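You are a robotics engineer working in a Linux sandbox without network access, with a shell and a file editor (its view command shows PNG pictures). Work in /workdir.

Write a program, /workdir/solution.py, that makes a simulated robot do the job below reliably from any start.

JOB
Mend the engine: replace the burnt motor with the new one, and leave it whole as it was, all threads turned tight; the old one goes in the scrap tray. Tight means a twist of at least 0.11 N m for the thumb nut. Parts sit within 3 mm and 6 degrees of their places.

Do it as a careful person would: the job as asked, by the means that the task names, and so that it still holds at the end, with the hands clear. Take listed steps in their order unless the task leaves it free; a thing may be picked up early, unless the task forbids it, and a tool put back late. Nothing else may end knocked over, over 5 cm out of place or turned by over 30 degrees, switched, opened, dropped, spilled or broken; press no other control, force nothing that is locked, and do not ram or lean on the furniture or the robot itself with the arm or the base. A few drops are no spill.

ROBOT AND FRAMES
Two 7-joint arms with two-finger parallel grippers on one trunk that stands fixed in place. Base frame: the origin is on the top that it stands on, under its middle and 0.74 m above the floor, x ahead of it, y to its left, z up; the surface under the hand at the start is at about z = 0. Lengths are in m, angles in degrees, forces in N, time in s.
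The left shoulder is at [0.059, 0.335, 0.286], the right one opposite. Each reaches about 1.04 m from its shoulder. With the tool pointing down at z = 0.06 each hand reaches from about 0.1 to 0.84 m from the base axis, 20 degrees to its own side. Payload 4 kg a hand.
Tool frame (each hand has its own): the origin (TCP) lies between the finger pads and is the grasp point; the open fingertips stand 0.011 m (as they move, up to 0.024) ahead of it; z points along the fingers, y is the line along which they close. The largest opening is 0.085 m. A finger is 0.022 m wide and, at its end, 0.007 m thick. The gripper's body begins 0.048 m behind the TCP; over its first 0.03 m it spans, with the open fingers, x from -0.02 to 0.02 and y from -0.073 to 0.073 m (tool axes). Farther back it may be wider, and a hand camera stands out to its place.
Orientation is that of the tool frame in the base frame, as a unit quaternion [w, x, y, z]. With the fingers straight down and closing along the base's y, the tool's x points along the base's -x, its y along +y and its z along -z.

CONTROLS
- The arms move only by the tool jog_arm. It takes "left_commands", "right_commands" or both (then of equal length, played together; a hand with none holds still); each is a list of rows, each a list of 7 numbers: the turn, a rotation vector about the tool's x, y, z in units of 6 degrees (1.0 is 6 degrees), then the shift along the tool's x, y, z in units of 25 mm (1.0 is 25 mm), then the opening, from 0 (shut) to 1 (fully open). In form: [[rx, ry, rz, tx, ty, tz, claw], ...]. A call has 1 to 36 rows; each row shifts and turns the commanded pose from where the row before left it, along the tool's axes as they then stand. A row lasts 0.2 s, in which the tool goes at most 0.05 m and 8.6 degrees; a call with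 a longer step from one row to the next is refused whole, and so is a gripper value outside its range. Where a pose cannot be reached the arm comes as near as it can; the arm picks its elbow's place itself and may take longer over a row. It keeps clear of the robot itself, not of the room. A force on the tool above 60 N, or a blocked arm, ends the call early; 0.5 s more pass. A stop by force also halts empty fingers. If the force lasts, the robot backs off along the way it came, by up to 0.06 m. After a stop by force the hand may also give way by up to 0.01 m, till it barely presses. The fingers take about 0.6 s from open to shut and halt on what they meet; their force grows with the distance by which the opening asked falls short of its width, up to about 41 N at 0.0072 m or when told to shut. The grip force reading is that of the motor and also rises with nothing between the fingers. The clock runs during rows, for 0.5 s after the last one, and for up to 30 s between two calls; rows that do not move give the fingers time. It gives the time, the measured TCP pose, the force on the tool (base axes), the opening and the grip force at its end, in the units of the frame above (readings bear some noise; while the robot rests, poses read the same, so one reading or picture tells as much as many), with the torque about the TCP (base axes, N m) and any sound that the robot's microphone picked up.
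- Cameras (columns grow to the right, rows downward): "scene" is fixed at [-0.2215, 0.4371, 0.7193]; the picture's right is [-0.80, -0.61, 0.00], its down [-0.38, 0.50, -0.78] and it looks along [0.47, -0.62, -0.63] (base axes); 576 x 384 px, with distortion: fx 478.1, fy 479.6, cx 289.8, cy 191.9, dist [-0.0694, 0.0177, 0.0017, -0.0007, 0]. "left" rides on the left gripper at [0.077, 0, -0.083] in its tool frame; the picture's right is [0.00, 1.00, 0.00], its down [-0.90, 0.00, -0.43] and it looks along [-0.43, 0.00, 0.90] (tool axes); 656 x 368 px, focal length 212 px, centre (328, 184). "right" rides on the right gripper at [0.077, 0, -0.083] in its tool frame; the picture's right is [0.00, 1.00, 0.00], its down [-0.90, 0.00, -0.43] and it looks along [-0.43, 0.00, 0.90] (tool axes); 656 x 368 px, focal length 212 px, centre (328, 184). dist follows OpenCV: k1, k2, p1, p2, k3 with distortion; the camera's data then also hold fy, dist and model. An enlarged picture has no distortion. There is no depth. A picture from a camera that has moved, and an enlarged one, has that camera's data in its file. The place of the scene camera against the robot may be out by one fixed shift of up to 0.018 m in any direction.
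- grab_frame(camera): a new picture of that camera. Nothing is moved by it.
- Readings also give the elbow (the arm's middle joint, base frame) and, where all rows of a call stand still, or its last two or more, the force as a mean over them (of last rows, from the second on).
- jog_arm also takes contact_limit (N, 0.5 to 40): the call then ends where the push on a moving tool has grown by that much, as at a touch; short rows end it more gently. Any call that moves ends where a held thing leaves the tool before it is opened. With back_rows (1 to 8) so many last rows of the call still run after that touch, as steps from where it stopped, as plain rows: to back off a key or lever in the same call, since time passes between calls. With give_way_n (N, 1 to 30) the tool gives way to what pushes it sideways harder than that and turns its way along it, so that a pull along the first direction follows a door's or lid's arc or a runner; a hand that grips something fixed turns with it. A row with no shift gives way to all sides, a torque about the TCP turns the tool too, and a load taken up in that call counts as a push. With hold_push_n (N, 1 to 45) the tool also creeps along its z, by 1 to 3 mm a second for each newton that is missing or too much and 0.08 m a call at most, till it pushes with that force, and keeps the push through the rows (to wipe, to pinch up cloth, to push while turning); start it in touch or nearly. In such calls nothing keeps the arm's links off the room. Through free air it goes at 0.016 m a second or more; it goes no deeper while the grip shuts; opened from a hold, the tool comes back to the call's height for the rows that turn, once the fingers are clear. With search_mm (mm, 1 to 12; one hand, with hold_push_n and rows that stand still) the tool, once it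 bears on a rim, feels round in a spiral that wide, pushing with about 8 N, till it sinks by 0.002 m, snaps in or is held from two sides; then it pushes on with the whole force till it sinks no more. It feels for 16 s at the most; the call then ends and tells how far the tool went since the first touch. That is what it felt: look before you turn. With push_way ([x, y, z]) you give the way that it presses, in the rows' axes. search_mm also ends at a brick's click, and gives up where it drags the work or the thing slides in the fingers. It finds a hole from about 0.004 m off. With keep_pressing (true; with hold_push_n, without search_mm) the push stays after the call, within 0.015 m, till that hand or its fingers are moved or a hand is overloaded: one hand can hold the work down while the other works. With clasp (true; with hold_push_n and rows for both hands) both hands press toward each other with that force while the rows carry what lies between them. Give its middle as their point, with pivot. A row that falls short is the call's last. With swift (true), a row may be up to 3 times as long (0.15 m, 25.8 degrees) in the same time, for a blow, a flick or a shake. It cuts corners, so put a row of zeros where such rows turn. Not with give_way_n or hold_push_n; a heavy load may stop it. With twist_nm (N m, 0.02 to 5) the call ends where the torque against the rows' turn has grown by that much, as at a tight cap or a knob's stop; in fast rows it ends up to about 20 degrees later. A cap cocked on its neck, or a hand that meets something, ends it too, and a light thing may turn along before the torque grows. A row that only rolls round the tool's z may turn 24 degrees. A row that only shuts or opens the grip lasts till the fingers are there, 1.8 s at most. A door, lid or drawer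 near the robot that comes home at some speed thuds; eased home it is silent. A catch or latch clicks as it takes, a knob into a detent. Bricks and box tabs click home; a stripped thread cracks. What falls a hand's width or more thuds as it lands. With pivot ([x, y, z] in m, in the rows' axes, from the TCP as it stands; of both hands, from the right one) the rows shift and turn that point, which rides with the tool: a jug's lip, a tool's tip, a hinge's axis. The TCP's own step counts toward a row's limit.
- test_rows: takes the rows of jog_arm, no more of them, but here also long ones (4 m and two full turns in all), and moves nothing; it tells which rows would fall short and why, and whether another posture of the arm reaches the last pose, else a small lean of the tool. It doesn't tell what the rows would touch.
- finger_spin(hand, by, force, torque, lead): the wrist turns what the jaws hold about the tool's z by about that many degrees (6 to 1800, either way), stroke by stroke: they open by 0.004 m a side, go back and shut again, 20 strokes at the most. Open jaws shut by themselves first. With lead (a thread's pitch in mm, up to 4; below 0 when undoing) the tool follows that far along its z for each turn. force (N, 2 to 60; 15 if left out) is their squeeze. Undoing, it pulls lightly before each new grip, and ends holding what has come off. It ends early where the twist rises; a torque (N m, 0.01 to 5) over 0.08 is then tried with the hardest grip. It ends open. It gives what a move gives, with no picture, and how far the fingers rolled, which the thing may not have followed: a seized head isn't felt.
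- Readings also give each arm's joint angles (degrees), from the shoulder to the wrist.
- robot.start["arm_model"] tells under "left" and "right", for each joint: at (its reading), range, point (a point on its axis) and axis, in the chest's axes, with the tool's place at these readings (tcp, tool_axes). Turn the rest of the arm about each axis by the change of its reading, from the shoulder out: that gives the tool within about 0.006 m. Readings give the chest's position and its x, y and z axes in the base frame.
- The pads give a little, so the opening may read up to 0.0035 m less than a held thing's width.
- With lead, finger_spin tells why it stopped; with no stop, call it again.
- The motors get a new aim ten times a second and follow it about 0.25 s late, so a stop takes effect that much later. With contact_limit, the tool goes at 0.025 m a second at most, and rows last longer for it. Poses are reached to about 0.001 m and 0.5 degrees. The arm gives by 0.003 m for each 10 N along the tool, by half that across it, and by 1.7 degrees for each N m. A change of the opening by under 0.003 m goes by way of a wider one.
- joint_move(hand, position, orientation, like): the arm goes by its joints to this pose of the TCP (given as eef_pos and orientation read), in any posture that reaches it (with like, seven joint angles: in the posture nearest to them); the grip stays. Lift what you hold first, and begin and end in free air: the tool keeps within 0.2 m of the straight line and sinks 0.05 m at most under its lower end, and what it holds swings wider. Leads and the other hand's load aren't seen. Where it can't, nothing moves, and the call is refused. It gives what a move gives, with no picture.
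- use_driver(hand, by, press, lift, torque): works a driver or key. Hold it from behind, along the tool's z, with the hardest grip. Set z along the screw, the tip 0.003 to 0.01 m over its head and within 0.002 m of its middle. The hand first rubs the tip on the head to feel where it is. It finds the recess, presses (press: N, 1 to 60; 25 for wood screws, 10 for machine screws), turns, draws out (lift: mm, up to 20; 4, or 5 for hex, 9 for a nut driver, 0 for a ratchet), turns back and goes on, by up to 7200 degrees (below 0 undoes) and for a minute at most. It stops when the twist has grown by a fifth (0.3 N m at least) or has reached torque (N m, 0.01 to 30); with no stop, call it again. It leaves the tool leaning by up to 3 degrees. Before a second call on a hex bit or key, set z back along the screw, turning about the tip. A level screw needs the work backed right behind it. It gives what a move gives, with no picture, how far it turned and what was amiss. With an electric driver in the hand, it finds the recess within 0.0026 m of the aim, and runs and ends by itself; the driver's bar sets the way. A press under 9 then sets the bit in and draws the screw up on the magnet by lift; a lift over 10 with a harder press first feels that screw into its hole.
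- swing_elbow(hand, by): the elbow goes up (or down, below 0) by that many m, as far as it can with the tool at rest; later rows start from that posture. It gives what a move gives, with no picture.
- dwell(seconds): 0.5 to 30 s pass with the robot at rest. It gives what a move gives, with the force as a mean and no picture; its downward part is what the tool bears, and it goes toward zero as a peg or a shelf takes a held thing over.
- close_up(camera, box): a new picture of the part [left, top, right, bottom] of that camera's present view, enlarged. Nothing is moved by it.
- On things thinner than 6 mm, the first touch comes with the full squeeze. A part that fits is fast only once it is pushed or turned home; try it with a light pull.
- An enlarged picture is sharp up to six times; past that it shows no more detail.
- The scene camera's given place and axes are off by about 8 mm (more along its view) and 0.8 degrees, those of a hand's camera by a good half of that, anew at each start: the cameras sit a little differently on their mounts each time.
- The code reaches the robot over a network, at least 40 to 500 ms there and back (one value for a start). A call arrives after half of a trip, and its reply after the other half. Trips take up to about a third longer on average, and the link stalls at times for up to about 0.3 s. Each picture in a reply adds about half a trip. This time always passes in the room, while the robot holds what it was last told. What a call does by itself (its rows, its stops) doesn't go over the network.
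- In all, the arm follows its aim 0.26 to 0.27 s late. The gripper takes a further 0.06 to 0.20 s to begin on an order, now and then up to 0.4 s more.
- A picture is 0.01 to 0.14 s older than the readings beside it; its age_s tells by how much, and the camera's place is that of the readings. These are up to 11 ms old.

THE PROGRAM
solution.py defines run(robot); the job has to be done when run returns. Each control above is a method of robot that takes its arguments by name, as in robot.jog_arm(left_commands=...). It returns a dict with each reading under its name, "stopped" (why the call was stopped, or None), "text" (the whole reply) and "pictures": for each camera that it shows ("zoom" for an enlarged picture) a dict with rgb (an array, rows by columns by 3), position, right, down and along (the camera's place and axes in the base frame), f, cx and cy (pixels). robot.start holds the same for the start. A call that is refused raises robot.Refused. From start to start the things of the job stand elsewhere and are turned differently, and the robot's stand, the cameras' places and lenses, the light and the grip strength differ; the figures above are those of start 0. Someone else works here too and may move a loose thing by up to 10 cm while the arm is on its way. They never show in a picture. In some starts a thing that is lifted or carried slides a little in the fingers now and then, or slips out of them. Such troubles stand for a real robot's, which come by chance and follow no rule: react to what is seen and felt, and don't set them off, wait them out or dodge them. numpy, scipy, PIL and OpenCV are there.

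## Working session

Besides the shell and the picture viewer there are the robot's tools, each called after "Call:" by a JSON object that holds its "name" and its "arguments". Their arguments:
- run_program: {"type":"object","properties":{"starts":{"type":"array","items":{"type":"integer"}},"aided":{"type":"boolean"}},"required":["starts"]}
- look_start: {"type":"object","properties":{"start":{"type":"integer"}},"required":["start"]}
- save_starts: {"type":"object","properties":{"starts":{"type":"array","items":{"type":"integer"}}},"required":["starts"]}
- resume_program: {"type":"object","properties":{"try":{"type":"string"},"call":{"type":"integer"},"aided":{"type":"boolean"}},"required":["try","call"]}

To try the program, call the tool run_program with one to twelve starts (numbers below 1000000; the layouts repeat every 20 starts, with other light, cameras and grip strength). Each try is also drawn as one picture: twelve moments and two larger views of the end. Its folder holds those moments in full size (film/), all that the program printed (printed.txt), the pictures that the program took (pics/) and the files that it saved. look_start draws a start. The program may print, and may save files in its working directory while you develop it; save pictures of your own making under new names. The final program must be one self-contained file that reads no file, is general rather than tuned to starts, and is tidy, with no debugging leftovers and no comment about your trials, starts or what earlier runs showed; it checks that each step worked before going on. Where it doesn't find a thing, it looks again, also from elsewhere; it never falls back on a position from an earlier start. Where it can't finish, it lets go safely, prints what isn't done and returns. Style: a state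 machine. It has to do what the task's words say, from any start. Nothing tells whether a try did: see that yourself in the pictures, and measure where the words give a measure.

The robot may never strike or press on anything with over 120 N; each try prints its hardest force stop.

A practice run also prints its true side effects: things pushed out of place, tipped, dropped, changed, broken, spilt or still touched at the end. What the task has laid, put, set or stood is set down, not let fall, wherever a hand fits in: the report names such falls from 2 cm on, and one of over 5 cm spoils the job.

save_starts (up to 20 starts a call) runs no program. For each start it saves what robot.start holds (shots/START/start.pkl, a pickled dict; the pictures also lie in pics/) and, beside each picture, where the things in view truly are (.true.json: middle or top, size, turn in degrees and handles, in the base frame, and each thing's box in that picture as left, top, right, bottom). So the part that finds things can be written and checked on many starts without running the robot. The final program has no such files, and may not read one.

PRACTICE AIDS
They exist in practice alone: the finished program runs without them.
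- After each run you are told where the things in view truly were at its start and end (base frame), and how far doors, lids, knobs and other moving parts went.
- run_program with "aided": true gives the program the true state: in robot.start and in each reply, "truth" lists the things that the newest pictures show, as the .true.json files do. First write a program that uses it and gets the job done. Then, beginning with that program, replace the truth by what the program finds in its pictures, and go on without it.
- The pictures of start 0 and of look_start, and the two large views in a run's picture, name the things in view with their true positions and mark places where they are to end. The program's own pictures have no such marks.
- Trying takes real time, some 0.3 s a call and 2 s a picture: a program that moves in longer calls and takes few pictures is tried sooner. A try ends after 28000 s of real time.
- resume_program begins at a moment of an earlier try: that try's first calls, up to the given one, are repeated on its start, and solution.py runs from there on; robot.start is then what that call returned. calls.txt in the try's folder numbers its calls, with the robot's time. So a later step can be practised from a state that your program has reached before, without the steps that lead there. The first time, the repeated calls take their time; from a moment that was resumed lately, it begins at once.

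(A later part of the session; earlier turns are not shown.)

```bash
cd /workdir; python3 -c "
import json
for s in range(20):
    d=json.load(open(f'shots/{s}/pics/000_scene.true.json'))
    print(s, json.dumps(d)[:2000])
"
```

```text
0 {"time_s": 0.0, "things": [{"name": "new motor", "centre": [0.271, 0.145, 0.018], "size": [0.064, 0.024, 0.026], "yaw": 155.0, "tilt": 15, "foot_top_z": [-0.004, 0.04], "box": [169, 307, 190, 335]}, {"name": "engine body", "centre": [0.18, 0.052, 0.085], "size": [0.206, 0.056, 0.084], "yaw": -90.0, "tilt": 0, "foot_top_z": [0.043, 0.127], "box": [190, 241, 293, 350]}, {"name": "thumb nut", "centre": [0.18, 0.067, 0.114], "size": [0.022, 0.022, 0.016], "yaw": -90.0, "tilt": 0, "foot_top_z": [0.106, 0.122], "box": [233, 275, 247, 289]}, {"name": "thumb nut", "centre": [0.18, -0.029, 0.114], "size": [0.022, 0.022, 0.016], "yaw": -90.0, "tilt": 0, "foot_top_z": [0.106, 0.122], "box": [270, 242, 282, 255]}, {"name": "scrap tray inside", "top": [0.18, -0.13, 0.013], "size": [0.084, 0.102], "yaw": -90.0}, {"name": "engine leaflet", "centre": [0.442, -0.003, 0.133], "size": [0.42, 0.193, 0.265], "yaw": -84.0, "tilt": 0, "foot_top_z": [0.0, 0.265], "box": [41, 86, 267, 328]}, {"name": "scrap tray", "centre": [0.18, -0.13, 0.019], "size": [0.092, 0.11, 0.02], "yaw": -90.0, "tilt": 0, "foot_top_z": [0.009, 0.029], "box": [281, 227, 343, 282]}, {"name": "engine chassis", "centre": [0.18, 0.05, 0.062], "size": [0.226, 0.056, 0.106], "yaw": -90.0, "tilt": 0, "foot_top_z": [0.009, 0.115], "box": [197, 272, 297, 359]}]}
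1 {"time_s": 0.0, "things": [{"name": "new motor", "centre": [0.289, 0.201, 0.012], "size": [0.064, 0.024, 0.026], "yaw": 94.0, "tilt": 90, "foot_top_z": [0.0, 0.024], "box": [279, 177, 297, 196]}, {"name": "engine body", "centre": [0.18, 0.052, 0.085], "size": [0.206, 0.056, 0.084], "yaw": -90.0, "tilt": 0, "foot_top_z": [0.043, 0.127], "box": [252, 188, 325, 276]}, {"name": "thumb nut", "centre": [0.18, 0.067, 0.114], "size": [0.022, 0.022, 0.016], "yaw": -90.0, "tilt": 0, "foot_top_z": [0.106, 0.122], "box": [280, 214, 289, 224]}, {"name": "thumb nut", "centre": [0.18, -0.029, 0.114], "size": [0.022, 0.022, 0.016], "yaw": -90.0, "tilt": 0, "foot_top_z": [0.106, 0.122], "box": [306, 243, 316, 255]}, {"name": "scrap tray inside", "top": [0.18, -0.13, 0.013], "size": [0.084, 0.102], "yaw": -90.0}, {"name": "engine leaflet", "centre": [0.44, -0.009, 0.133], "size": [0.42, 0.193, 0.265], "yaw": -91.0, "tilt": 0, "foot_top_z": [0.0, 0.265], "box": [304, 83, 498, 284]}, {"name": "engine chassis", "centre": [0.18, 0.05, 0.062], "size": [0.226, 0.056, 0.106], "yaw": -90.0, "tilt": 0, "foot_top_z": [0.009, 0.115], "box": [255, 217, 326, 284]}, {"name": "scrap tray", "centre": [0.18, -0.13, 0.019], "size": [0.092, 0.11, 0.02], "yaw": -90.0, "tilt": 0, "foot_top_z": [0.009, 0.029], "box": [307, 272, 369, 333]}, {"name": "service board", "centre": [0.18, 0.05, 0.011], "size": [0.47, 0.15, 0.021], "yaw": -90.0, "tilt": 0, "foot_top_z": [0.0, 0.021], "box": [216, 177, 377, 343]}]}
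2 {"time_s": 0.0, "things": [{"name": "new motor", "centre": [0.287, 0.147, 0.012], "size": [0.064, 0.024, 0.026], "yaw": 74.0, "tilt": 90, "foot_top_z": [0.0, 0.024], "box": [210, 210, 234, 223]}, {"name": "engine body", "centre": [0.18, -0.048, 0.085], "size": [0.206, 0.056, 0.084], "yaw": -90.0, "tilt": 0, "foot_top_z": [0.043, 0.127], "box": [256, 219, 340, 255]}, {"name": "thumb nut", "centre": [0.18, -0.033, 0.114], "size": [0.022, 0.022, 0.016], "yaw": -90.0, "tilt": 0, "foot_top_z": [0.106, 0.122], "box": [288, 228, 297, 238]}, {"name": "thumb nut", "centre": [0.18, -0.129, 0.114], "size": [0.022, 0.022, 0.016], "yaw": -90.0, "tilt": 0, "foot_top_z": [0.106, 0.122], "box": [326, 223, 335, 232]}, {"name": "scrap tray inside", "top": [0.18, -0.23, 0.013], "size": [0.084, 0.102], "yaw": -90.0}, {"name": "engine leaflet", "centre": [0.469, -0.014, 0.133], "size": [0.42, 0.193, 0.265], "yaw": -107.0, "tilt": 0, "foot_top_z": [0.0, 0.265], "box": [188, 77, 354, 190]}, {"name": "blue plug", "centre": [0.426, -0.555, 0.007], "size": [0.014, 0.014, 0.046], "yaw": -90.0, "tilt": 90, "foot_top_z": [0.0, 0.014], "box": [445, 132, 452, 146]}, {"name": "scrap tray", "centre": [0.18, -0.23, 0.019], "size": [0.092, 0.11, 0.02], "yaw": -90.0, "tilt": 0, "foot_top_z": [0.009, 0.029], "box": [342, 209, 384, 255]}, {"name": "blue plug", "centre": [0.426, -0.609, 0.007], "size": [0.014, 0.014, 0.046], "yaw": -90.0, "tilt": 90, "foot_top_z": [0.0, 0.014], "box": [462, 129, 469, 143]}, {"name": "blue lead", "centre": [0.301, -0.582, 0.003], "corners": [[0.218, -0.563, 0.002], [0.218, -0.601, 0.002], [0.405, -0.609, 0.007], [0.405, -0.555, 0.007]], "top_z": 0.007, "box": [450, 142, 477, 204]}]}
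3 {"time_s": 0.0, "things": [{"name": "new motor", "centre": [0.275, 0.119, 0.018], "size": [0.064, 0.024, 0.026], "yaw": 138.0, "tilt": 14, "foot_top_z": [-0.003, 0.038]}, {"name": "engine body", "centre": [0.18, 0.052, 0.085], "size": [0.206, 0.056, 0.084], "yaw": -90.0, "tilt": 0, "foot_top_z": [0.043, 0.127], "box": [266, 213, 293, 246]}, {"name": "thumb nut", "centre": [0.18, 0.067, 0.114], "size": [0.022, 0.022, 0.016], "yaw": -90.0, "tilt": 0, "foot_top_z": [0.106, 0.122], "box": [270, 219, 275, 225]}, {"name": "thumb nut", "centre": [0.18, -0.029, 0.114], "size": [0.022, 0.022, 0.016], "yaw": -90.0, "tilt": 0, "foot_top_z": [0.106, 0.122], "box": [283, 210, 289, 215]}, {"name": "scrap tray inside", "top": [0.18, -0.13, 0.013], "size": [0.084, 0.102], "yaw": -90.0}, {"name": "engine leaflet", "centre": [0.423, 0.048, 0.133], "size": [0.42, 0.193, 0.265], "yaw": -91.0, "tilt": 0, "foot_top_z": [0.0, 0.265], "box": [186, 163, 279, 252]}, {"name": "engine chassis", "centre": [0.18, 0.05, 0.062], "size": [0.226, 0.056, 0.106], "yaw": -90.0, "tilt": 0, "foot_top_z": [0.009, 0.115], "box": [266, 226, 295, 249]}, {"name": "scrap tray", "centre": [0.18, -0.13, 0.019], "size": [0.092, 0.11, 0.02], "yaw": -90.0, "tilt": 0, "foot_top_z": [0.009, 0.029], "box": [293, 213, 315, 230]}, {"name": "service board", "centre": [0.18, 0.05, 0.011], "size": [0.47, 0.15, 0.021], "yaw": -90.0, "tilt": 0, "foot_top_z": [0.0, 0.021], "box": [226, 222, 316, 270]}, {"name": "blue plug", "centre": [0.426, -0.455, 0.007], "size": [0.014, 0.014, 0.046], "yaw": -90.0, "tilt": 90, "foot_top_z": [0.0, 0.014]}, {"name": "blue plug", "centre": [0.426, -0.509, 0.007], "size": [0.014, 0.014, 0.046], "yaw": -90.0, "tilt": 90, "foot_top_z": [0.0, 0.014]}]}
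4 {"time_s": 0.0, "things": [{"name": "new motor", "centre": [0.114, 0.183, 0.022], "size": [0.064, 0.024, 0.026], "yaw": -136.0, "tilt": 0, "foot_top_z": [0.009, 0.035], "box": [230, 323, 251, 343]}, {"name": "engine body", "centre": [0.18, -0.048, 0.085], "size": [0.206, 0.056, 0.084], "yaw": -90.0, "tilt": 0, "foot_top_z": [0.043, 0.127], "box": [223, 189, 290, 270]}, {"name": "thumb nut", "centre": [0.18, -0.033, 0.114], "size": [0.022, 0.022, 0.016], "yaw": -90.0, "tilt": 0, "foot_top_z": [0.106, 0.122], "box": [251, 210, 262, 221]}, {"name": "thumb nut", "centre": [0.18, -0.129, 0.114], "size": [0.022, 0.022, 0.016], "yaw": -90.0, "tilt": 0, "foot_top_z": [0.106, 0.122], "box": [273, 187, 282, 197]}, {"name": "scrap tray inside", "top": [0.18, -0.23, 0.013], "size": [0.084, 0.102], "yaw": -90.0}, {"name": "engine leaflet", "centre": [0.423, -0.104, 0.133], "size": [0.42, 0.193, 0.265], "yaw": -98.0, "tilt": 0, "foot_top_z": [0.0, 0.265], "box": [134, 81, 269, 273]}, {"name": "scrap tray", "centre": [0.18, -0.23, 0.019], "size": [0.092, 0.11, 0.02], "yaw": -90.0, "tilt": 0, "foot_top_z": [0.009, 0.029], "box": [281, 183, 322, 220]}, {"name": "blue plug", "centre": [0.426, -0.555, 0.007], "size": [0.014, 0.014, 0.046], "yaw": -90.0, "tilt": 90, "foot_top_z": [0.0, 0.014], "box": [265, 129, 278, 135]}, {"name": "engine chassis", "centre": [0.18, -0.05, 0.062], "size": [0.226, 0.056, 0.106], "yaw": -90.0, "tilt": 0, "foot_top_z": [0.009, 0.115], "box": [226, 212, 293, 279]}]}
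5 {"time_s": 0.0, "things": [{"name": "new motor", "centre": [0.192, 0.224, 0.022], "size": [0.064, 0.024, 0.026], "yaw": -173.0, "tilt": 0, "foot_top_z": [0.009, 0.035], "box": [214, 189, 236, 206]}, {"name": "engine body", "centre": [0.18, 0.002, 0.085], "size": [0.206, 0.056, 0.084], "yaw": -90.0, "tilt": 0, "foot_top_z": [0.043, 0.127], "box": [235, 195, 312, 286]}, {"name": "thumb nut", "centre": [0.18, 0.017, 0.114], "size": [0.022, 0.022, 0.016], "yaw": -90.0, "tilt": 0, "foot_top_z": [0.106, 0.122], "box": [264, 221, 274, 232]}, {"name": "thumb nut", "centre": [0.18, -0.079, 0.114], "size": [0.022, 0.022, 0.016], "yaw": -90.0, "tilt": 0, "foot_top_z": [0.106, 0.122], "box": [292, 250, 303, 262]}, {"name": "scrap tray inside", "top": [0.18, -0.18, 0.013], "size": [0.084, 0.102], "yaw": -90.0}, {"name": "engine leaflet", "centre": [0.449, -0.035, 0.133], "size": [0.42, 0.193, 0.265], "yaw": -84.0, "tilt": 0, "foot_top_z": [0.0, 0.265], "box": [281, 87, 485, 274]}, {"name": "scrap tray", "centre": [0.18, -0.18, 0.019], "size": [0.092, 0.11, 0.02], "yaw": -90.0, "tilt": 0, "foot_top_z": [0.009, 0.029], "box": [294, 281, 362, 343]}, {"name": "engine chassis", "centre": [0.18, 0.0, 0.062], "size": [0.226, 0.056, 0.106], "yaw": -90.0, "tilt": 0, "foot_top_z": [0.009, 0.115], "box": [239, 228, 314, 295]}, {"name": "service board", "centre": [0.18, 0.0, 0.011], "size": [0.47, 0.15, 0.021], "yaw": -90.0, "tilt": 0, "foot_top_z": [0.0, 0.021], "box": [197, 188, 369, 354]}]}
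6 {"time_s": 0.0, "things": [{"name": "new motor", "centre": [0.138, 0.149, 0.022], "size": [0.064, 0.024, 0.026], "yaw": -74.0, "tilt": 0, "foot_top_z": [0.009, 0.035], "box": [198, 311, 229, 346]}, {"name": "engine body", "centre": [0.18, -0.048, 0.085], "size": [0.206, 0.056, 0.084], "yaw": -90.0, "tilt": 0, "foot_top_z": [0.043, 0.127], "box": [223, 209, 321, 286]}, {"name": "thumb nut", "centre": [0.18, -0.033, 0.114], "size": [0.022, 0.022, 0.016], "yaw": -90.0, "tilt": 0, "foot_top_z": [0.106, 0.122], "box": [265, 218, 278, 231]}, {"name": "thumb nut", "centre": [0.18, -0.129, 0.114], "size": [0.022, 0.022, 0.016], "yaw": -90.0, "tilt": 0, "foot_top_z": [0.106, 0.122], "box": [299, 203, 311, 214]}, {"name": "scrap tray inside", "top": [0.18, -0.23, 0.013], "size": [0.084, 0.102], "yaw": -90.0}, {"name": "engine leaflet", "centre": [0.462, -0.096, 0.133], "size": [0.42, 0.193, 0.265], "yaw": -87.0, "tilt": 0, "foot_top_z": [0.0, 0.265], "box": [82, 101, 286, 278]}, {"name": "blue plug", "centre": [0.426, -0.555, 0.007], "size": [0.014, 0.014, 0.046], "yaw": -90.0, "tilt": 90, "foot_top_z": [0.0, 0.014], "box": [320, 178, 333, 184]}, {"name": "blue plug", "centre": [0.426, -0.609, 0.007], "size": [0.014, 0.014, 0.046], "yaw": -90.0, "tilt": 90, "foot_top_z": [0.0, 0.014], "box": [330, 173, 344, 180]}, {"name": "purple plug", "centre": [0.426, -0.661, 0.007], "size": [0.014, 0.014, 0.046], "yaw": -90.0, "tilt": 90, "foot_top_z": [0.0, 0.014], "box": [339, 169, 353, 176]}, {"name": "blue lead", "centre": [0.301, -0.582, 0.003], "corners": [[0.218, -0.563, 0.002], [0.218, -0.601, 0.002], [0.405, -0.609, 0.007], [0.405, -0.555, 0.007]], "top_z": 0.007, "box": [333, 178, 388, 197]}, {"name": "purple plug", "centre": [0.426, -0.715, 0.007], "size": [0.014, 0.014, 0.046],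 "yaw": -90.0, "tilt": 90, "foot_top_z": [0.0, 0.014], "box": [349, 166, 361, 172]}, {"name": "purple lead", "centre": [0.301, -0.688, 0.003], "corners": [[0.212, -0.67, 0.002], [0.214, -0.704, 0.002], 
7 {"time_s": 0.0, "things": [{"name": "new motor", "centre": [0.247, 0.286, 0.013], "size": [0.064, 0.024, 0.026], "yaw": -49.0, "tilt": 0, "foot_top_z": [0.0, 0.026], "box": [158, 283, 169, 303]}, {"name": "engine body", "centre": [0.18, 0.002, 0.085], "size": [0.206, 0.056, 0.084], "yaw": -90.0, "tilt": 0, "foot_top_z": [0.043, 0.127], "box": [230, 204, 301, 265]}, {"name": "thumb nut", "centre": [0.18, 0.017, 0.114], "size": [0.022, 0.022, 0.016], "yaw": -90.0, "tilt": 0, "foot_top_z": [0.106, 0.122], "box": [259, 217, 268, 226]}, {"name": "thumb nut", "centre": [0.18, -0.079, 0.114], "size": [0.022, 0.022, 0.016], "yaw": -90.0, "tilt": 0, "foot_top_z": [0.106, 0.122], "box": [285, 201, 293, 209]}, {"name": "scrap tray inside", "top": [0.18, -0.18, 0.013], "size": [0.084, 0.102], "yaw": -90.0}, {"name": "engine leaflet", "centre": [0.428, 0.007, 0.133], "size": [0.42, 0.193, 0.265], "yaw": -75.0, "tilt": 0, "foot_top_z": [0.0, 0.265], "box": [129, 105, 271, 253]}, {"name": "engine chassis", "centre": [0.18, 0.0, 0.062], "size": [0.226, 0.056, 0.106], "yaw": -90.0, "tilt": 0, "foot_top_z": [0.009, 0.115], "box": [231, 225, 302, 271]}, {"name": "service board", "centre": [0.18, 0.0, 0.011], "size": [0.47, 0.15, 0.021], "yaw": -90.0, "tilt": 0, "foot_top_z": [0.0, 0.021], "box": [216, 204, 343, 315]}, {"name": "scrap tray", "centre": [0.18, -0.18, 0.019], "size": [0.092, 0.11, 0.02], "yaw": -90.0, "tilt": 0, "foot_top_z": [0.009, 0.029], "box": [299, 201, 331, 235]}]}
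8 {"time_s": 0.0, "things": [{"name": "new motor", "centre": [0.092, 0.116, 0.018], "size": [0.064, 0.024, 0.026], "yaw": 61.0, "tilt": 19, "foot_top_z": [-0.003, 0.039], "box": [241, 325, 281, 349]}, {"name": "engine body", "centre": [0.18, -0.048, 0.085], "size": [0.206, 0.056, 0.084], "yaw": -90.0, "tilt": 0, "foot_top_z": [0.043, 0.127], "box": [232, 205, 322, 288]}, {"name": "thumb nut", "centre": [0.18, -0.033, 0.114], "size": [0.022, 0.022, 0.016], "yaw": -90.0, "tilt": 0, "foot_top_z": [0.106, 0.122], "box": [270, 221, 283, 233]}, {"name": "thumb nut", "centre": [0.18, -0.129, 0.114], "size": [0.022, 0.022, 0.016], "yaw": -90.0, "tilt": 0, "foot_top_z": [0.106, 0.122], "box": [302, 201, 313, 212]}, {"name": "scrap tray inside", "top": [0.18, -0.23, 0.013], "size": [0.084, 0.102], "yaw": -90.0}, {"name": "blue plug", "centre": [0.426, -0.555, 0.007], "size": [0.014, 0.014, 0.046], "yaw": -90.0, "tilt": 90, "foot_top_z": [0.0, 0.014], "box": [315, 156, 328, 163]}, {"name": "engine leaflet", "centre": [0.472, -0.027, 0.133], "size": [0.42, 0.193, 0.265], "yaw": -91.0, "tilt": 0, "foot_top_z": [0.0, 0.265], "box": [45, 92, 268, 254]}, {"name": "blue plug", "centre": [0.426, -0.609, 0.007], "size": [0.014, 0.014, 0.046], "yaw": -90.0, "tilt": 90, "foot_top_z": [0.0, 0.014], "box": [324, 151, 337, 158]}, {"name": "purple plug", "centre": [0.426, -0.661, 0.007], "size": [0.014, 0.014, 0.046], "yaw": -90.0, "tilt": 90, "foot_top_z": [0.0, 0.014], "box": [334, 146, 346, 153]}, {"name": "purple plug", "centre": [0.426, -0.715, 0.007], "size": [0.014, 0.014, 0.046], "yaw": -90.0, "tilt": 90, "foot_top_z": [0.0, 0.014], "box": [342, 142, 355, 148]}, {"name": "blue lead", "centre": [0.301, -0.582, 0.003], "corners": [[0.217, -0.563, 0.002], [0.218, -0.601, 0.002], [0.405, -0.609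, 0.007], [0.405, -0.555, 0.007]], "top_z": 0.007, "box": [328, 156, 385, 179]}, {"name": "green plug", "centre": [0.426, -0.767, 0.007], "size": [0.014, 0.014, 0.046], "yaw": -90.0, "tilt": 90, "fo
9 {"time_s": 0.0, "things": [{"name": "new motor", "centre": [0.245, 0.168, 0.022], "size": [0.064, 0.024, 0.026], "yaw": 82.0, "tilt": 0, "foot_top_z": [0.009, 0.035], "box": [235, 306, 240, 318]}, {"name": "engine body", "centre": [0.18, -0.048, 0.085], "size": [0.206, 0.056, 0.084], "yaw": -90.0, "tilt": 0, "foot_top_z": [0.043, 0.127], "box": [261, 210, 306, 287]}, {"name": "thumb nut", "centre": [0.18, -0.033, 0.114], "size": [0.022, 0.022, 0.016], "yaw": -90.0, "tilt": 0, "foot_top_z": [0.106, 0.122], "box": [279, 241, 287, 250]}, {"name": "thumb nut", "centre": [0.18, -0.129, 0.114], "size": [0.022, 0.022, 0.016], "yaw": -90.0, "tilt": 0, "foot_top_z": [0.106, 0.122], "box": [292, 213, 300, 221]}, {"name": "scrap tray inside", "top": [0.18, -0.23, 0.013], "size": [0.084, 0.102], "yaw": -90.0}, {"name": "engine leaflet", "centre": [0.469, -0.061, 0.133], "size": [0.42, 0.193, 0.265], "yaw": -102.0, "tilt": 0, "foot_top_z": [0.0, 0.265], "box": [139, 115, 265, 278]}, {"name": "blue plug", "centre": [0.426, -0.555, 0.007], "size": [0.014, 0.014, 0.046], "yaw": -90.0, "tilt": 90, "foot_top_z": [0.0, 0.014], "box": [267, 116, 280, 122]}, {"name": "blue plug", "centre": [0.426, -0.609, 0.007], "size": [0.014, 0.014, 0.046], "yaw": -90.0, "tilt": 90, "foot_top_z": [0.0, 0.014], "box": [273, 106, 285, 112]}, {"name": "purple plug", "centre": [0.426, -0.661, 0.007], "size": [0.014, 0.014, 0.046], "yaw": -90.0, "tilt": 90, "foot_top_z": [0.0, 0.014], "box": [278, 97, 290, 103]}, {"name": "blue lead", "centre": [0.301, -0.582, 0.003], "corners": [[0.218, -0.563, 0.002], [0.218, -0.601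, 0.002], [0.405, -0.609, 0.007], [0.405, -0.555, 0.007]], "top_z": 0.007, "box": [279, 110, 333, 135]}, {"name": "purple plug", "centre": [0.426, -0.715, 0.007], "size": [0.014, 0.014, 0.046], "yaw": -90.0, "tilt": 90, "foot_top_z": [0.0, 0.014], "box": [284, 88, 295, 93]}, {"name": "purple lead", "centre": [0.301, -0.688, 0.003], "corners": [[0.212, -0.67, 0.002], [0.214, -0.704, 0.002], [0
< truncated lines 11-12 >
...ize": [0.014, 0.014, 0.046], "yaw": -90.0, "tilt": 90, "foot_top_z": [0.0, 0.014]}]}
12 {"time_s": 0.0, "things": [{"name": "new motor", "centre": [0.297, -0.012, 0.013], "size": [0.064, 0.024, 0.026], "yaw": -126.0, "tilt": 0, "foot_top_z": [0.0, 0.026], "box": [242, 304, 278, 326]}, {"name": "engine body", "centre": [0.18, -0.048, 0.085], "size": [0.206, 0.056, 0.084], "yaw": -90.0, "tilt": 0, "foot_top_z": [0.043, 0.127], "box": [271, 264, 372, 376]}, {"name": "thumb nut", "centre": [0.18, -0.033, 0.114], "size": [0.022, 0.022, 0.016], "yaw": -90.0, "tilt": 0, "foot_top_z": [0.106, 0.122], "box": [314, 298, 328, 313]}, {"name": "thumb nut", "centre": [0.18, -0.129, 0.114], "size": [0.022, 0.022, 0.016], "yaw": -90.0, "tilt": 0, "foot_top_z": [0.106, 0.122], "box": [349, 265, 362, 280]}, {"name": "scrap tray inside", "top": [0.18, -0.23, 0.013], "size": [0.084, 0.102], "yaw": -90.0}, {"name": "engine leaflet", "centre": [0.465, -0.019, 0.133], "size": [0.42, 0.193, 0.265], "yaw": -93.0, "tilt": 0, "foot_top_z": [0.0, 0.265], "box": [57, 112, 308, 351]}, {"name": "blue plug", "centre": [0.426, -0.555, 0.007], "size": [0.014, 0.014, 0.046], "yaw": -90.0, "tilt": 90, "foot_top_z": [0.0, 0.014], "box": [361, 164, 375, 174]}, {"name": "blue plug", "centre": [0.426, -0.609, 0.007], "size": [0.014, 0.014, 0.046], "yaw": -90.0, "tilt": 90, "foot_top_z": [0.0,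 0.014], "box": [371, 157, 386, 165]}, {"name": "purple plug", "centre": [0.426, -0.661, 0.007], "size": [0.014, 0.014, 0.046], "yaw": -90.0, "tilt": 90, "foot_top_z": [0.0, 0.014], "box": [381, 149, 396, 158]}, {"name": "blue lead", "centre": [0.301, -0.582, 0.003], "corners": [[0.218, -0.563, 0.002], [0.218, -0.601, 0.002], [0.405, -0.609, 0.007], [0.405, -0.555, 0.007]], "top_z": 0.007, "box": [375, 164, 448, 203]}, {"name": "purple plug", "centre": [0.426, -0.715, 0.007], "size": [0.014, 0.014, 0.046], "yaw": -90.0, "tilt": 90, "foot_top_z": [0.0, 0.014], "box": [392, 142, 406, 150]}, {"name": "purple lead", "centre": [0.301, -0.688, 0.003], "corners": [[0.212, -0.67, 0.002], [0.214, -0.704, 0.002], 
13 {"time_s": 0.0, "things": [{"name": "new motor", "centre": [0.267, 0.09, 0.019], "size": [0.064, 0.024, 0.026], "yaw": 154.0, "tilt": 18, "foot_top_z": [-0.004, 0.042], "box": [241, 260, 251, 271]}, {"name": "engine body", "centre": [0.18, 0.052, 0.085], "size": [0.206, 0.056, 0.084], "yaw": -90.0, "tilt": 0, "foot_top_z": [0.043, 0.127], "box": [233, 242, 313, 307]}, {"name": "thumb nut", "centre": [0.18, 0.067, 0.114], "size": [0.022, 0.022, 0.016], "yaw": -90.0, "tilt": 0, "foot_top_z": [0.106, 0.122], "box": [265, 263, 274, 273]}, {"name": "thumb nut", "centre": [0.18, -0.029, 0.114], "size": [0.022, 0.022, 0.016], "yaw": -90.0, "tilt": 0, "foot_top_z": [0.106, 0.122], "box": [296, 245, 306, 254]}, {"name": "scrap tray inside", "top": [0.18, -0.13, 0.013], "size": [0.084, 0.102], "yaw": -90.0}, {"name": "engine leaflet", "centre": [0.463, 0.074, 0.133], "size": [0.42, 0.193, 0.265], "yaw": -74.0, "tilt": 0, "foot_top_z": [0.0, 0.265], "box": [126, 110, 286, 289]}, {"name": "scrap tray", "centre": [0.18, -0.13, 0.019], "size": [0.092, 0.11, 0.02], "yaw": -90.0, "tilt":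 0, "foot_top_z": [0.009, 0.029], "box": [306, 230, 355, 275]}]}
14 {"time_s": 0.0, "things": [{"name": "new motor", "centre": [0.103, 0.188, 0.022], "size": [0.064, 0.024, 0.026], "yaw": -40.0, "tilt": 0, "foot_top_z": [0.009, 0.035], "box": [229, 226, 246, 249]}, {"name": "engine body", "centre": [0.18, 0.052, 0.085], "size": [0.206, 0.056, 0.084], "yaw": -90.0, "tilt": 0, "foot_top_z": [0.043, 0.127], "box": [240, 186, 322, 218]}, {"name": "thumb nut", "centre": [0.18, 0.067, 0.114], "size": [0.022, 0.022, 0.016], "yaw": -90.0, "tilt": 0, "foot_top_z": [0.106, 0.122], "box": [271, 194, 279, 203]}, {"name": "thumb nut", "centre": [0.18, -0.029, 0.114], "size": [0.022, 0.022, 0.016], "yaw": -90.0, "tilt": 0, "foot_top_z": [0.106, 0.122], "box": [309, 189, 317, 198]}, {"name": "scrap tray inside", "top": [0.18, -0.13, 0.013], "size": [0.084, 0.102], "yaw": -90.0}, {"name": "engine leaflet", "centre": [0.473, 0.061, 0.133], "size": [0.42, 0.193, 0.265], "yaw": -81.0, "tilt": 0, "foot_top_z": [0.0, 0.265], "box": [176, 26, 343, 161]}, {"name": "engine chassis", "centre": [0.18, 0.05, 0.062], "size": [0.226, 0.056, 0.106], "yaw": -90.0, "tilt": 0, "foot_top_z": [0.009, 0.115], "box": [246, 193, 323, 219]}, {"name": "scrap tray", "centre": [0.18, -0.13, 0.019], "size": [0.092, 0.11, 0.02], "yaw": -90.0, "tilt": 0, "foot_top_z": [0.009, 0.029], "box": [327, 176, 365, 219]}, {"name": "service board", "centre": [0.18, 0.05, 0.011], "size": [0.47, 0.15, 0.021], "yaw": -90.0, "tilt": 0, "foot_top_z": [0.0, 0.021], "box": [200, 172, 368, 243]}]}
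15 {"time_s": 0.0, "things": [{"name": "new motor", "centre": [0.123, 0.187, 0.022], "size": [0.064, 0.024, 0.026], "yaw": 18.0, "tilt": 0, "foot_top_z": [0.009, 0.035], "box": [196, 237, 211, 266]}, {"name": "engine body", "centre": [0.18, 0.002, 0.085], "size": [0.206, 0.056, 0.084], "yaw": -90.0, "tilt": 0, "foot_top_z": [0.043, 0.127], "box": [234, 204, 333, 238]}, {"name": "thumb nut", "centre": [0.18, 0.017, 0.114], "size": [0.022, 0.022, 0.016], "yaw": -90.0, "tilt": 0, "foot_top_z": [0.106, 0.122], "box": [271, 213, 282, 224]}, {"name": "thumb nut", "centre": [0.18, -0.079, 0.114], "size": [0.022, 0.022, 0.016], "yaw": -90.0, "tilt": 0, "foot_top_z": [0.106, 0.122], "box": [317, 214, 328, 225]}, {"name": "scrap tray inside", "top": [0.18, -0.18, 0.013], "size": [0.084, 0.102], "yaw": -90.0}, {"name": "engine leaflet", "centre": [0.407, 0.021, 0.133], "size": [0.42, 0.193, 0.265], "yaw": -97.0, "tilt": 0, "foot_top_z": [0.0, 0.265], "box": [182, 60, 385, 192]}, {"name": "blue plug", "centre": [0.426, -0.505, 0.007], "size": [0.014, 0.014, 0.046], "yaw": -90.0, "tilt": 90, "foot_top_z": [0.0, 0.014], "box": [480, 137, 488, 153]}, {"name": "engine chassis", "centre": [0.18, 0.0, 0.062], "size": [0.226, 0.056, 0.106], "yaw": -90.0, "tilt": 0, "foot_top_z": [0.009, 0.115], "box": [238, 217, 334, 243]}, {"name": "scrap tray", "centre": [0.18, -0.18, 0.019], "size": [0.092, 0.11, 0.02], "yaw": -90.0, "tilt": 0, "foot_top_z": [0.009, 0.029], "box": [342, 209, 384, 258]}, {"name": "service board", "centre": [0.18, 0.0, 0.011], "size": [0.47, 0.15, 0.021], "yaw": -90.0, "tilt": 0, "foot_top_z": [0.0, 0.021], "box": [183, 200, 386, 267]}, {"name": "blue plug", "centre": [0.426, -0.559, 0.007], "size": [0.014, 0.014, 0.046], "yaw": -90.0, "tilt": 90, "foot_top_z": [0.0, 0.014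], "box": [500, 137, 509, 154]}, {"name": "blue lead", "centre": [0.301, -0.532, 0.003], "corners": [[0.218, -0.513, 0.002], [0.218, -0.551, 0.002], [0.405, -0.559, 0.007], [0.405, -0.505, 0.007]], "to
16 {"time_s": 0.0, "things": [{"name": "new motor", "centre": [0.314, 0.027, 0.013], "size": [0.064, 0.024, 0.026], "yaw": -87.0, "tilt": 0, "foot_top_z": [0.0, 0.026], "box": [283, 176, 304, 190]}, {"name": "engine body", "centre": [0.18, 0.052, 0.085], "size": [0.206, 0.056, 0.084], "yaw": -90.0, "tilt": 0, "foot_top_z": [0.043, 0.127], "box": [217, 172, 296, 238]}, {"name": "thumb nut", "centre": [0.18, 0.067, 0.114], "size": [0.022, 0.022, 0.016], "yaw": -90.0, "tilt": 0, "foot_top_z": [0.106, 0.122], "box": [247, 194, 256, 203]}, {"name": "thumb nut", "centre": [0.18, -0.029, 0.114], "size": [0.022, 0.022, 0.016], "yaw": -90.0, "tilt": 0, "foot_top_z": [0.106, 0.122], "box": [279, 213, 288, 223]}, {"name": "scrap tray inside", "top": [0.18, -0.13, 0.013], "size": [0.084, 0.102], "yaw": -90.0}, {"name": "engine leaflet", "centre": [0.48, 0.04, 0.133], "size": [0.42, 0.193, 0.265], "yaw": -87.0, "tilt": 0, "foot_top_z": [0.0, 0.265], "box": [244, 41, 415, 196]}, {"name": "scrap tray", "centre": [0.18, -0.13, 0.019], "size": [0.092, 0.11, 0.02], "yaw": -90.0, "tilt": 0, "foot_top_z": [0.009, 0.029], "box": [291, 223, 340, 276]}, {"name": "engine chassis", "centre": [0.18, 0.05, 0.062], "size": [0.226, 0.056, 0.106], "yaw": -90.0, "tilt": 0, "foot_top_z": [0.009, 0.115], "box": [222, 198, 298, 243]}, {"name": "service board", "centre": [0.18, 0.05, 0.011], "size": [0.47, 0.15, 0.021], "yaw": -90.0, "tilt": 0, "foot_top_z": [0.0, 0.021], "box": [180, 156, 346, 284]}, {"name": "blue plug", "centre": [0.426, -0.455, 0.007], "size": [0.014, 0.014, 0.046], "yaw": -90.0, "tilt":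 90, "foot_top_z": [0.0, 0.014], "box": [456, 231, 465, 245]}]}
17 {"time_s": 0.0, "things": [{"name": "new motor", "centre": [0.07, 0.022, 0.012], "size": [0.064, 0.024, 0.026], "yaw": 81.0, "tilt": 90, "foot_top_z": [0.0, 0.024], "box": [232, 256, 238, 265]}, {"name": "engine body", "centre": [0.18, 0.052, 0.085], "size": [0.206, 0.056, 0.084], "yaw": -90.0, "tilt": 0, "foot_top_z": [0.043, 0.127], "box": [199, 197, 278, 236]}, {"name": "thumb nut", "centre": [0.18, 0.067, 0.114], "size": [0.022, 0.022, 0.016], "yaw": -90.0, "tilt": 0, "foot_top_z": [0.106, 0.122], "box": [229, 209, 237, 218]}, {"name": "thumb nut", "centre": [0.18, -0.029, 0.114], "size": [0.022, 0.022, 0.016], "yaw": -90.0, "tilt": 0, "foot_top_z": [0.106, 0.122], "box": [263, 216, 271, 225]}, {"name": "scrap tray inside", "top": [0.18, -0.13, 0.013], "size": [0.084, 0.102], "yaw": -90.0}, {"name": "engine leaflet", "centre": [0.457, 0.083, 0.133], "size": [0.42, 0.193, 0.265], "yaw": -76.0, "tilt": 0, "foot_top_z": [0.0, 0.265], "box": [169, 76, 326, 170]}, {"name": "blue plug", "centre": [0.426, -0.455, 0.007], "size": [0.014, 0.014, 0.046], "yaw": -90.0, "tilt": 90, "foot_top_z": [0.0, 0.014], "box": [421, 176, 426, 190]}, {"name": "blue plug", "centre": [0.426, -0.509, 0.007], "size": [0.014, 0.014, 0.046], "yaw": -90.0, "tilt": 90, "foot_top_z": [0.0, 0.014]}, {"name": "engine chassis", "centre": [0.18, 0.05, 0.062], "size": [0.226, 0.056, 0.106], "yaw": -90.0, "tilt": 0, "foot_top_z": [0.009, 0.115], "box": [205, 213, 281, 240]}, {"name": "scrap tray", "centre": [0.18, -0.13, 0.019], "size": [0.092, 0.11, 0.02], "yaw": -90.0, "tilt": 0, "foot_top_z": [0.009, 0.029], "box": [284, 215, 322, 260]}, {"name": "blue lead", "centre": [0.301, -0.482, 0.003], "corners": [[0.218, -0.463, 0.002], [0.218,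 -0.501, 0.002], [0.405, -0.509, 0.007], [0.405, -0.455, 0.007]], "top_z": 0.007}]}
18 {"time_s": 0.0, "things": [{"name": "new motor", "centre": [0.05, 0.1, 0.013], "size": [0.064, 0.024, 0.026], "yaw": -132.0, "tilt": 0, "foot_top_z": [0.0, 0.026], "box": [289, 273, 314, 284]}, {"name": "engine body", "centre": [0.18, 0.052, 0.085], "size": [0.206, 0.056, 0.084], "yaw": -90.0, "tilt": 0, "foot_top_z": [0.043, 0.127], "box": [238, 188, 310, 263]}, {"name": "thumb nut", "centre": [0.18, 0.067, 0.114], "size": [0.022, 0.022, 0.016], "yaw": -90.0, "tilt": 0, "foot_top_z": [0.106, 0.122], "box": [268, 220, 276, 230]}, {"name": "thumb nut", "centre": [0.18, -0.029, 0.114], "size": [0.022, 0.022, 0.016], "yaw": -90.0, "tilt": 0, "foot_top_z": [0.106, 0.122], "box": [294, 194, 303, 203]}, {"name": "scrap tray inside", "top": [0.18, -0.13, 0.013], "size": [0.084, 0.102], "yaw": -90.0}, {"name": "engine leaflet", "centre": [0.478, 0.1, 0.133], "size": [0.42, 0.193, 0.265], "yaw": -85.0, "tilt": 0, "foot_top_z": [0.0, 0.265], "box": [84, 60, 264, 252]}, {"name": "scrap tray", "centre": [0.18, -0.13, 0.019], "size": [0.092, 0.11, 0.02], "yaw": -90.0, "tilt": 0, "foot_top_z": [0.009, 0.029], "box": [297, 162, 348, 211]}, {"name": "blue plug", "centre": [0.426, -0.455, 0.007], "size": [0.014, 0.014, 0.046], "yaw": -90.0, "tilt": 90, "foot_top_z": [0.0, 0.014], "box": [326, 68, 337, 76]}, {"name": "engine chassis", "centre": [0.18, 0.05, 0.062], "size": [0.226, 0.056, 0.106], "yaw": -90.0, "tilt": 0, "foot_top_z": [0.009, 0.115], "box": [242, 198, 312, 266]}]}
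19 {"time_s": 0.0, "things": [{"name": "new motor", "centre": [0.147, 0.247, 0.022], "size": [0.064, 0.024, 0.026], "yaw": 109.0, "tilt": 0, "foot_top_z": [0.009, 0.035], "box": [253, 220, 278, 239]}, {"name": "engine body", "centre": [0.18, 0.052, 0.085], "size": [0.206, 0.056, 0.084], "yaw": -90.0, "tilt": 0, "foot_top_z": [0.043, 0.127], "box": [288, 196, 376, 296]}, {"name": "thumb nut", "centre": [0.18, 0.067, 0.114], "size": [0.022, 0.022, 0.016], "yaw": -90.0, "tilt": 0, "foot_top_z": [0.106, 0.122], "box": [319, 216, 332, 229]}, {"name": "thumb nut", "centre": [0.18, -0.029, 0.114], "size": [0.022, 0.022, 0.016], "yaw": -90.0, "tilt": 0, "foot_top_z": [0.106, 0.122], "box": [350, 241, 365, 255]}, {"name": "scrap tray inside", "top": [0.18, -0.13, 0.013], "size": [0.084, 0.102], "yaw": -90.0}, {"name": "engine leaflet", "centre": [0.41, 0.05, 0.133], "size": [0.42, 0.193, 0.265], "yaw": -89.0, "tilt": 0, "foot_top_z": [0.0, 0.265], "box": [328, 98, 519, 270]}, {"name": "scrap tray", "centre": [0.18, -0.13, 0.019], "size": [0.092, 0.11, 0.02], "yaw": -90.0, "tilt": 0, "foot_top_z": [0.009, 0.029], "box": [346, 304, 395, 371]}, {"name": "engine chassis", "centre": [0.18, 0.05, 0.062], "size": [0.226, 0.056, 0.106], "yaw": -90.0, "tilt": 0, "foot_top_z": [0.009, 0.115], "box": [288, 239, 379, 310]}, {"name": "service board", "centre": [0.18, 0.05, 0.011], "size": [0.47, 0.15, 0.021], "yaw": -90.0, "tilt": 0, "foot_top_z": [0.0, 0.021], "box": [242, 220, 395, 384]}]}
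```

```bash
cd /workdir; mkdir -p dev; cat > dev/montage.py <<'E'
import sys, cv2, numpy as np
def montage(files, cols, out, scale=1.0, label=True):
    ims=[cv2.imread(f) if isinstance(f,str) else f for f in files]
    h=max(i.shape[0] for i in ims); w=max(i.shape[1] for i in ims)
    rows=(len(ims)+cols-1)//cols
    M=np.zeros((rows*h,cols*w,3),np.uint8)
    for k,i in enumerate(ims):
        M[(k//cols)*h:(k//cols)*h+i.shape[0],(k%cols)*w:(k%cols)*w+i.shape[1]]=i
        if label:
            t=files[k][-28:] if isinstance(files[k],str) else str(k)
            cv2.putText(M,t,((k%cols)*w+3,(k//cols)*h+14),0,0.45,(0,255,255),1)
    if scale!=1: M=cv2.resize(M,None,fx=scale,fy=scale,interpolation=cv2.INTER_AREA if scale<1 else cv2.INTER_CUBIC)
    cv2.imwrite(out,M)
if __name__=='__main__':
    montage(sys.argv[4:],int(sys.argv[2]),sys.argv[1],float(sys.argv[3]))
E
python3 dev/montage.py dev/m1.png 3 1 $(for s in 0 1 2 3 4 5 6 7 8; do echo shots/$s/pics/000_scene.png; done)
python3 - <<'E'
import json,pickle
for s in range(20):
    d=json.load(open(f'/workdir/shots/{s}/pics/000_scene.true.json'))
    st=pickle.load(open(f'/workdir/shots/{s}/start.pkl','rb'))
    T={t['name']:t for t in d['things']}
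    m=T['new motor'];l=T['engine leaflet']
    print(s,'body',T['engine body']['centre'][:2],'motor',m['centre'],m['yaw'],m['tilt'],'leaf',l['centre'][:2],l['yaw'],'L',st['left_eef_pos'],'R',st['right_eef_pos'],'cam',st['pictures']['scene']['position'].round(2), st['chest position'], st['left_orientation'])
E
```

```text
0 body [0.18, 0.052] motor [0.271, 0.145, 0.018] 155.0 15 leaf [0.442, -0.003] -84.0 L [0.4851, 0.2448, 0.2997] R [0.4393, -0.1358, 0.3334] cam [-0.22  0.44  0.72] [0.0, 0.0, 0.2859] [0.0, 0.0, 1.0, 0.0]
1 body [0.18, 0.052] motor [0.289, 0.201, 0.012] 94.0 90 leaf [0.44, -0.009] -91.0 L [0.4599, 0.2892, 0.3238] R [0.3695, -0.07, 0.3614] cam [-0.09 -0.32  0.84] [0.0, 0.0001, 0.2859] [0.0, 0.0, 1.0, 0.0]
2 body [0.18, -0.048] motor [0.287, 0.147, 0.012] 74.0 90 leaf [0.469, -0.014] -107.0 L [0.5435, 0.008, 0.2914] R [0.4482, -0.3075, 0.2946] cam [-0.14  0.05  1.26] [0.0001, -0.0, 0.2858] [0.0, 0.0, 1.0, 0.0]
3 body [0.18, 0.052] motor [0.275, 0.119, 0.018] 138.0 14 leaf [0.423, 0.048] -91.0 L [0.345, 0.1505, 0.3592] R [0.4257, -0.1741, 0.3069] cam [-0.91  1.39  1.15] [0.0, -0.0001, 0.2858] [0.0, 0.0, 1.0, 0.0]
4 body [0.18, -0.048] motor [0.114, 0.183, 0.022] -136.0 0 leaf [0.423, -0.104] -98.0 L [0.5433, 0.0139, 0.2972] R [0.3458, -0.3029, 0.3571] cam [-0.18  0.56  0.67] [-0.0001, -0.0001, 0.2856] [0.0, 0.0, 1.0, 0.0]
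5 body [0.18, 0.002] motor [0.192, 0.224, 0.022] -173.0 0 leaf [0.449, -0.035] -84.0 L [0.4155, 0.1966, 0.3478] R [0.4315, -0.1588, 0.3223] cam [-0.11 -0.4   0.77] [0.0001, 0.0001, 0.2857] [0.0, 0.0, 1.0, 0.0]
6 body [0.18, -0.048] motor [0.138, 0.149, 0.022] -74.0 0 leaf [0.462, -0.096] -87.0 L [0.542, 0.0403, 0.2957] R [0.4631, -0.4494, 0.3277] cam [-0.3   0.5   0.42] [0.0001, -0.0001, 0.2858] [0.0, 0.0, 1.0, 0.0]
7 body [0.18, 0.002] motor [0.247, 0.286, 0.013] -49.0 0 leaf [0.428, 0.007] -75.0 L [0.354, 0.1271, 0.3725] R [0.4159, -0.1964, 0.3699] cam [-0.51  0.69  0.85] [0.0002, 0.0, 0.2858] [0.0, 0.0, 1.0, 0.0]
8 body [0.18, -0.048] motor [0.092, 0.116, 0.018] 61.0 19 leaf [0.472, -0.027] -91.0 L [0.4597, -0.001, 0.3741] R [0.4962, -0.52, 0.283] cam [-0.27  0.52  0.53] [-0.0, -0.0002, 0.2857] [0.0, 0.0, 1.0, 0.0]
9 body [0.18, -0.048] motor [0.245, 0.168, 0.022] 82.0 0 leaf [0.469, -0.061] -102.0 L [0.5365, 0.0861, 0.311] R [0.4839, -0.4576, 0.34] cam [-0.05  0.52  1.2 ] [-0.0001, -0.0, 0.2858] [0.0, 0.0, 1.0, 0.0]
10 body [0.18, 0.052] motor [0.303, 0.145, 0.013] 76.0 0 leaf [0.448, 0.033] -87.0 L [0.4539, 0.2989, 0.3377] R [0.366, -0.0876, 0.3542] cam [-0.21 -0.03  1.27] [0.0, -0.0, 0.2857] [0.001, 0.0, 1.0, 0.0]
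11 body [0.18, -0.048] motor [0.282, 0.128, 0.012] 90.0 90 leaf [0.42, -0.063] -88.0 L [0.539, 0.0681, 0.2866] R [0.4412, -0.4454, 0.3554] cam [-0.28  0.31  1.15] [-0.0001, -0.0, 0.2858] [0.0, 0.0, 1.0, 0.0]
12 body [0.18, -0.048] motor [0.297, -0.012, 0.013] -126.0 0 leaf [0.465, -0.019] -93.0 L [0.5424, -0.0333, 0.3081] R [0.4623, -0.5205, 0.3038] cam [-0.11  0.38  0.69] [-0.0, -0.0, 0.2859] [0.0, 0.0, 1.0, 0.0]
13 body [0.18, 0.052] motor [0.267, 0.09, 0.019] 154.0 18 leaf [0.463, 0.074] -74.0 L [0.4943, 0.2263, 0.3099] R [0.4225, -0.1821, 0.3804] cam [-0.36  0.39  1.11] [0.0001, -0.0, 0.2857] [0.0, -0.001, 1.0, 0.0]
14 body [0.18, 0.052] motor [0.103, 0.188, 0.022] -40.0 0 leaf [0.473, 0.061] -81.0 L [0.3903, 0.243, 0.3159] R [0.4379, -0.1407, 0.3394] cam [-0.02  0.05  0.97] [-0.0001, 0.0, 0.2858] [0.0, -0.001, 1.0, 0.0]
15 body [0.18, 0.002] motor [0.123, 0.187, 0.022] 18.0 0 leaf [0.407, 0.021] -97.0 L [0.36, 0.1097, 0.3678] R [0.4788, -0.257, 0.2941] cam [-0.09 -0.03  0.97] [0.0, 0.0, 0.2859] [0.0, 0.0, 1.0, 0.0]
16 body [0.18, 0.052] motor [0.314, 0.027, 0.013] -87.0 0 leaf [0.48, 0.04] -87.0 L [0.4036, 0.2201, 0.3493] R [0.4307, -0.1613, 0.3436] cam [-0.04 -0.17  0.91] [0.0002, -0.0002, 0.2858] [0.0, 0.0, 1.0, 0.0]
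17 body [0.18, 0.052] motor [0.07, 0.022, 0.012] 81.0 90 leaf [0.457, 0.083] -76.0 L [0.3963, 0.2332, 0.3667] R [0.4959, -0.2231, 0.3097] cam [-0.15 -0.16  1.32] [-0.0, 0.0001, 0.2858] [0.0, 0.0, 1.0, 0.0]
18 body [0.18, 0.052] motor [0.05, 0.1, 0.013] -132.0 0 leaf [0.478, 0.1] -85.0 L [0.4579, 0.2925, 0.3274] R [0.4301, -0.1623, 0.3297] cam [-0.04  0.23  1.01] [0.0001, -0.0001, 0.2857] [0.0, 0.0, 1.0, 0.0]
19 body [0.18, 0.052] motor [0.147, 0.247, 0.022] 109.0 0 leaf [0.41, 0.05] -89.0 L [0.3959, 0.234, 0.3577] R [0.4533, -0.0784, 0.2948] cam [-0.21 -0.54  0.49] [-0.0002, -0.0001, 0.2857] [0.0, 0.0, 1.0, 0.0]
```

View /workdir/dev/m1.png

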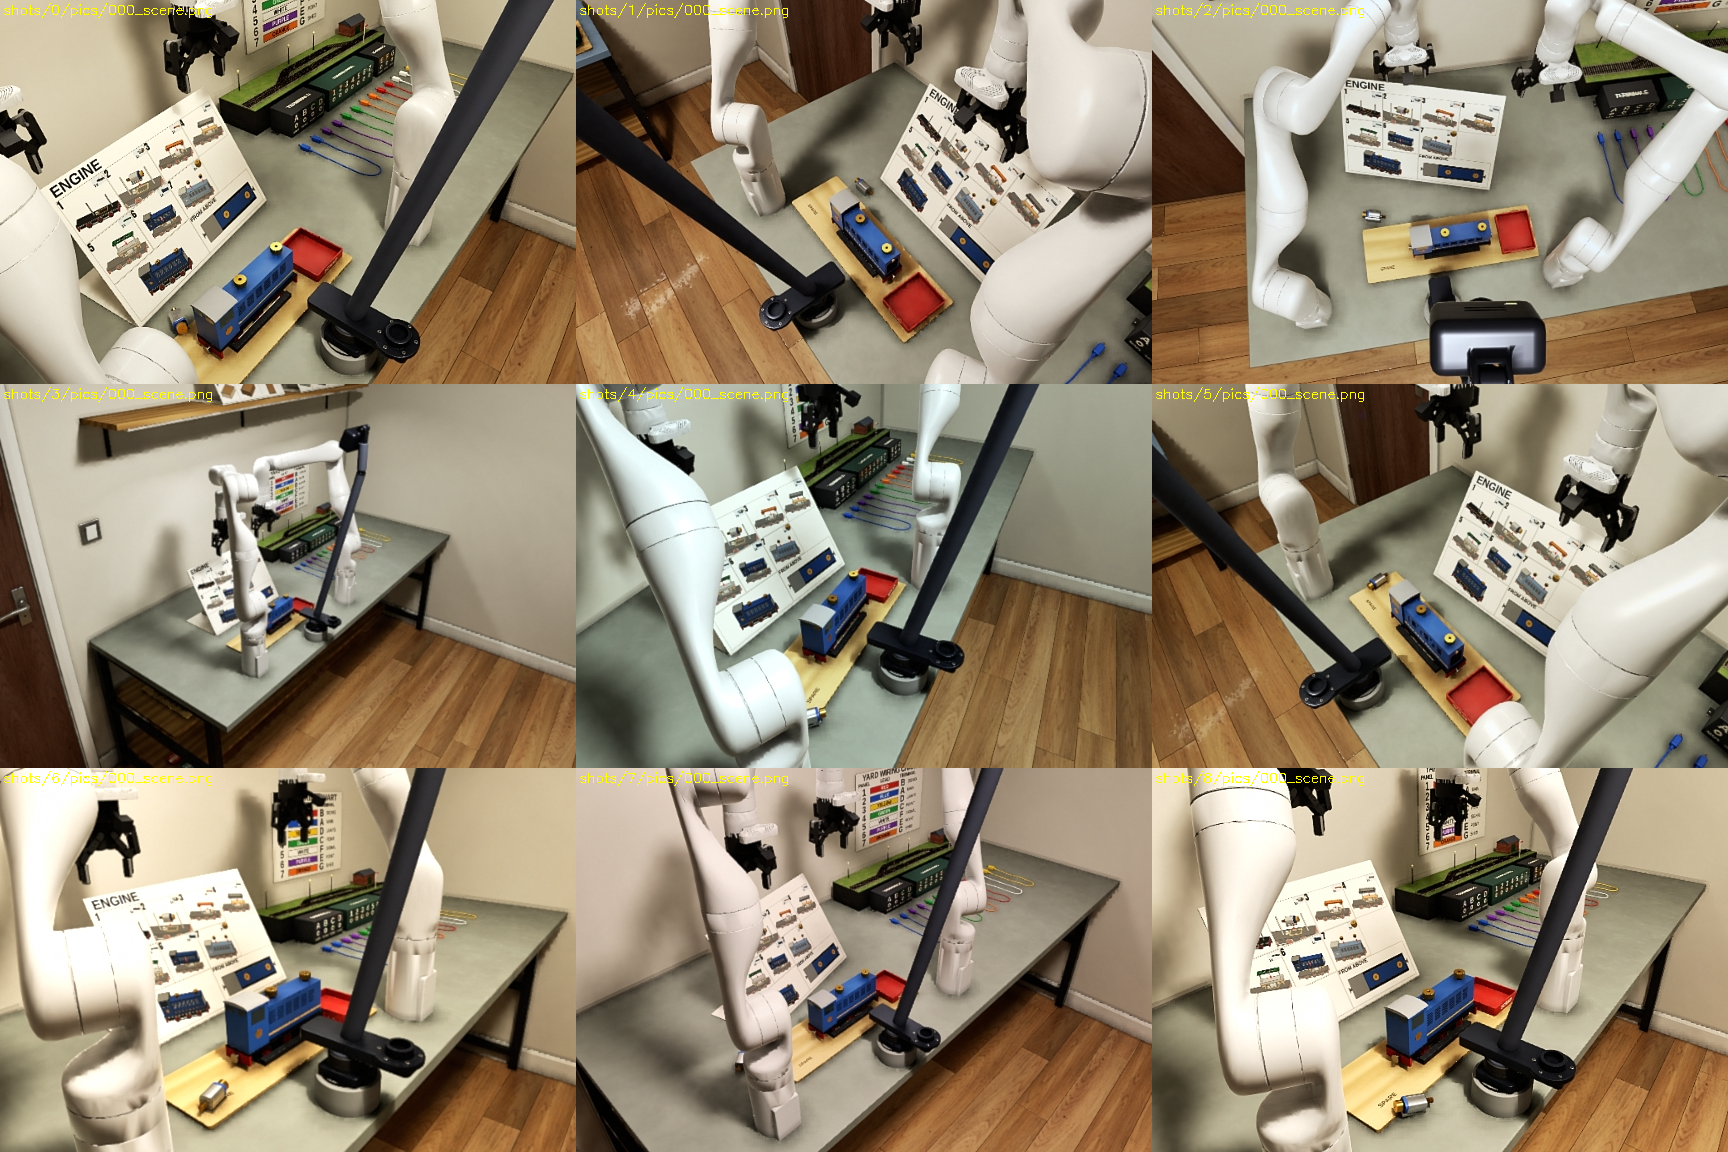

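```bash
cd /workdir; cat > solution.py <<'E'
import numpy as np
def run(robot):
    for box in ([330,75,500,195],[330,130,440,210],[400,110,510,190],[400,170,510,250],[330,170,440,250],[410,220,520,300]):
        r=robot.close_up(camera='scene',box=box)
        print(r['text'])
        print({k:(v.shape if k=='rgb' else v) for k,v in r['pictures']['zoom'].items()})
    r=robot.close_up(camera='scene',box=[270,180,400,380])
E
```

```text
(no output)
```

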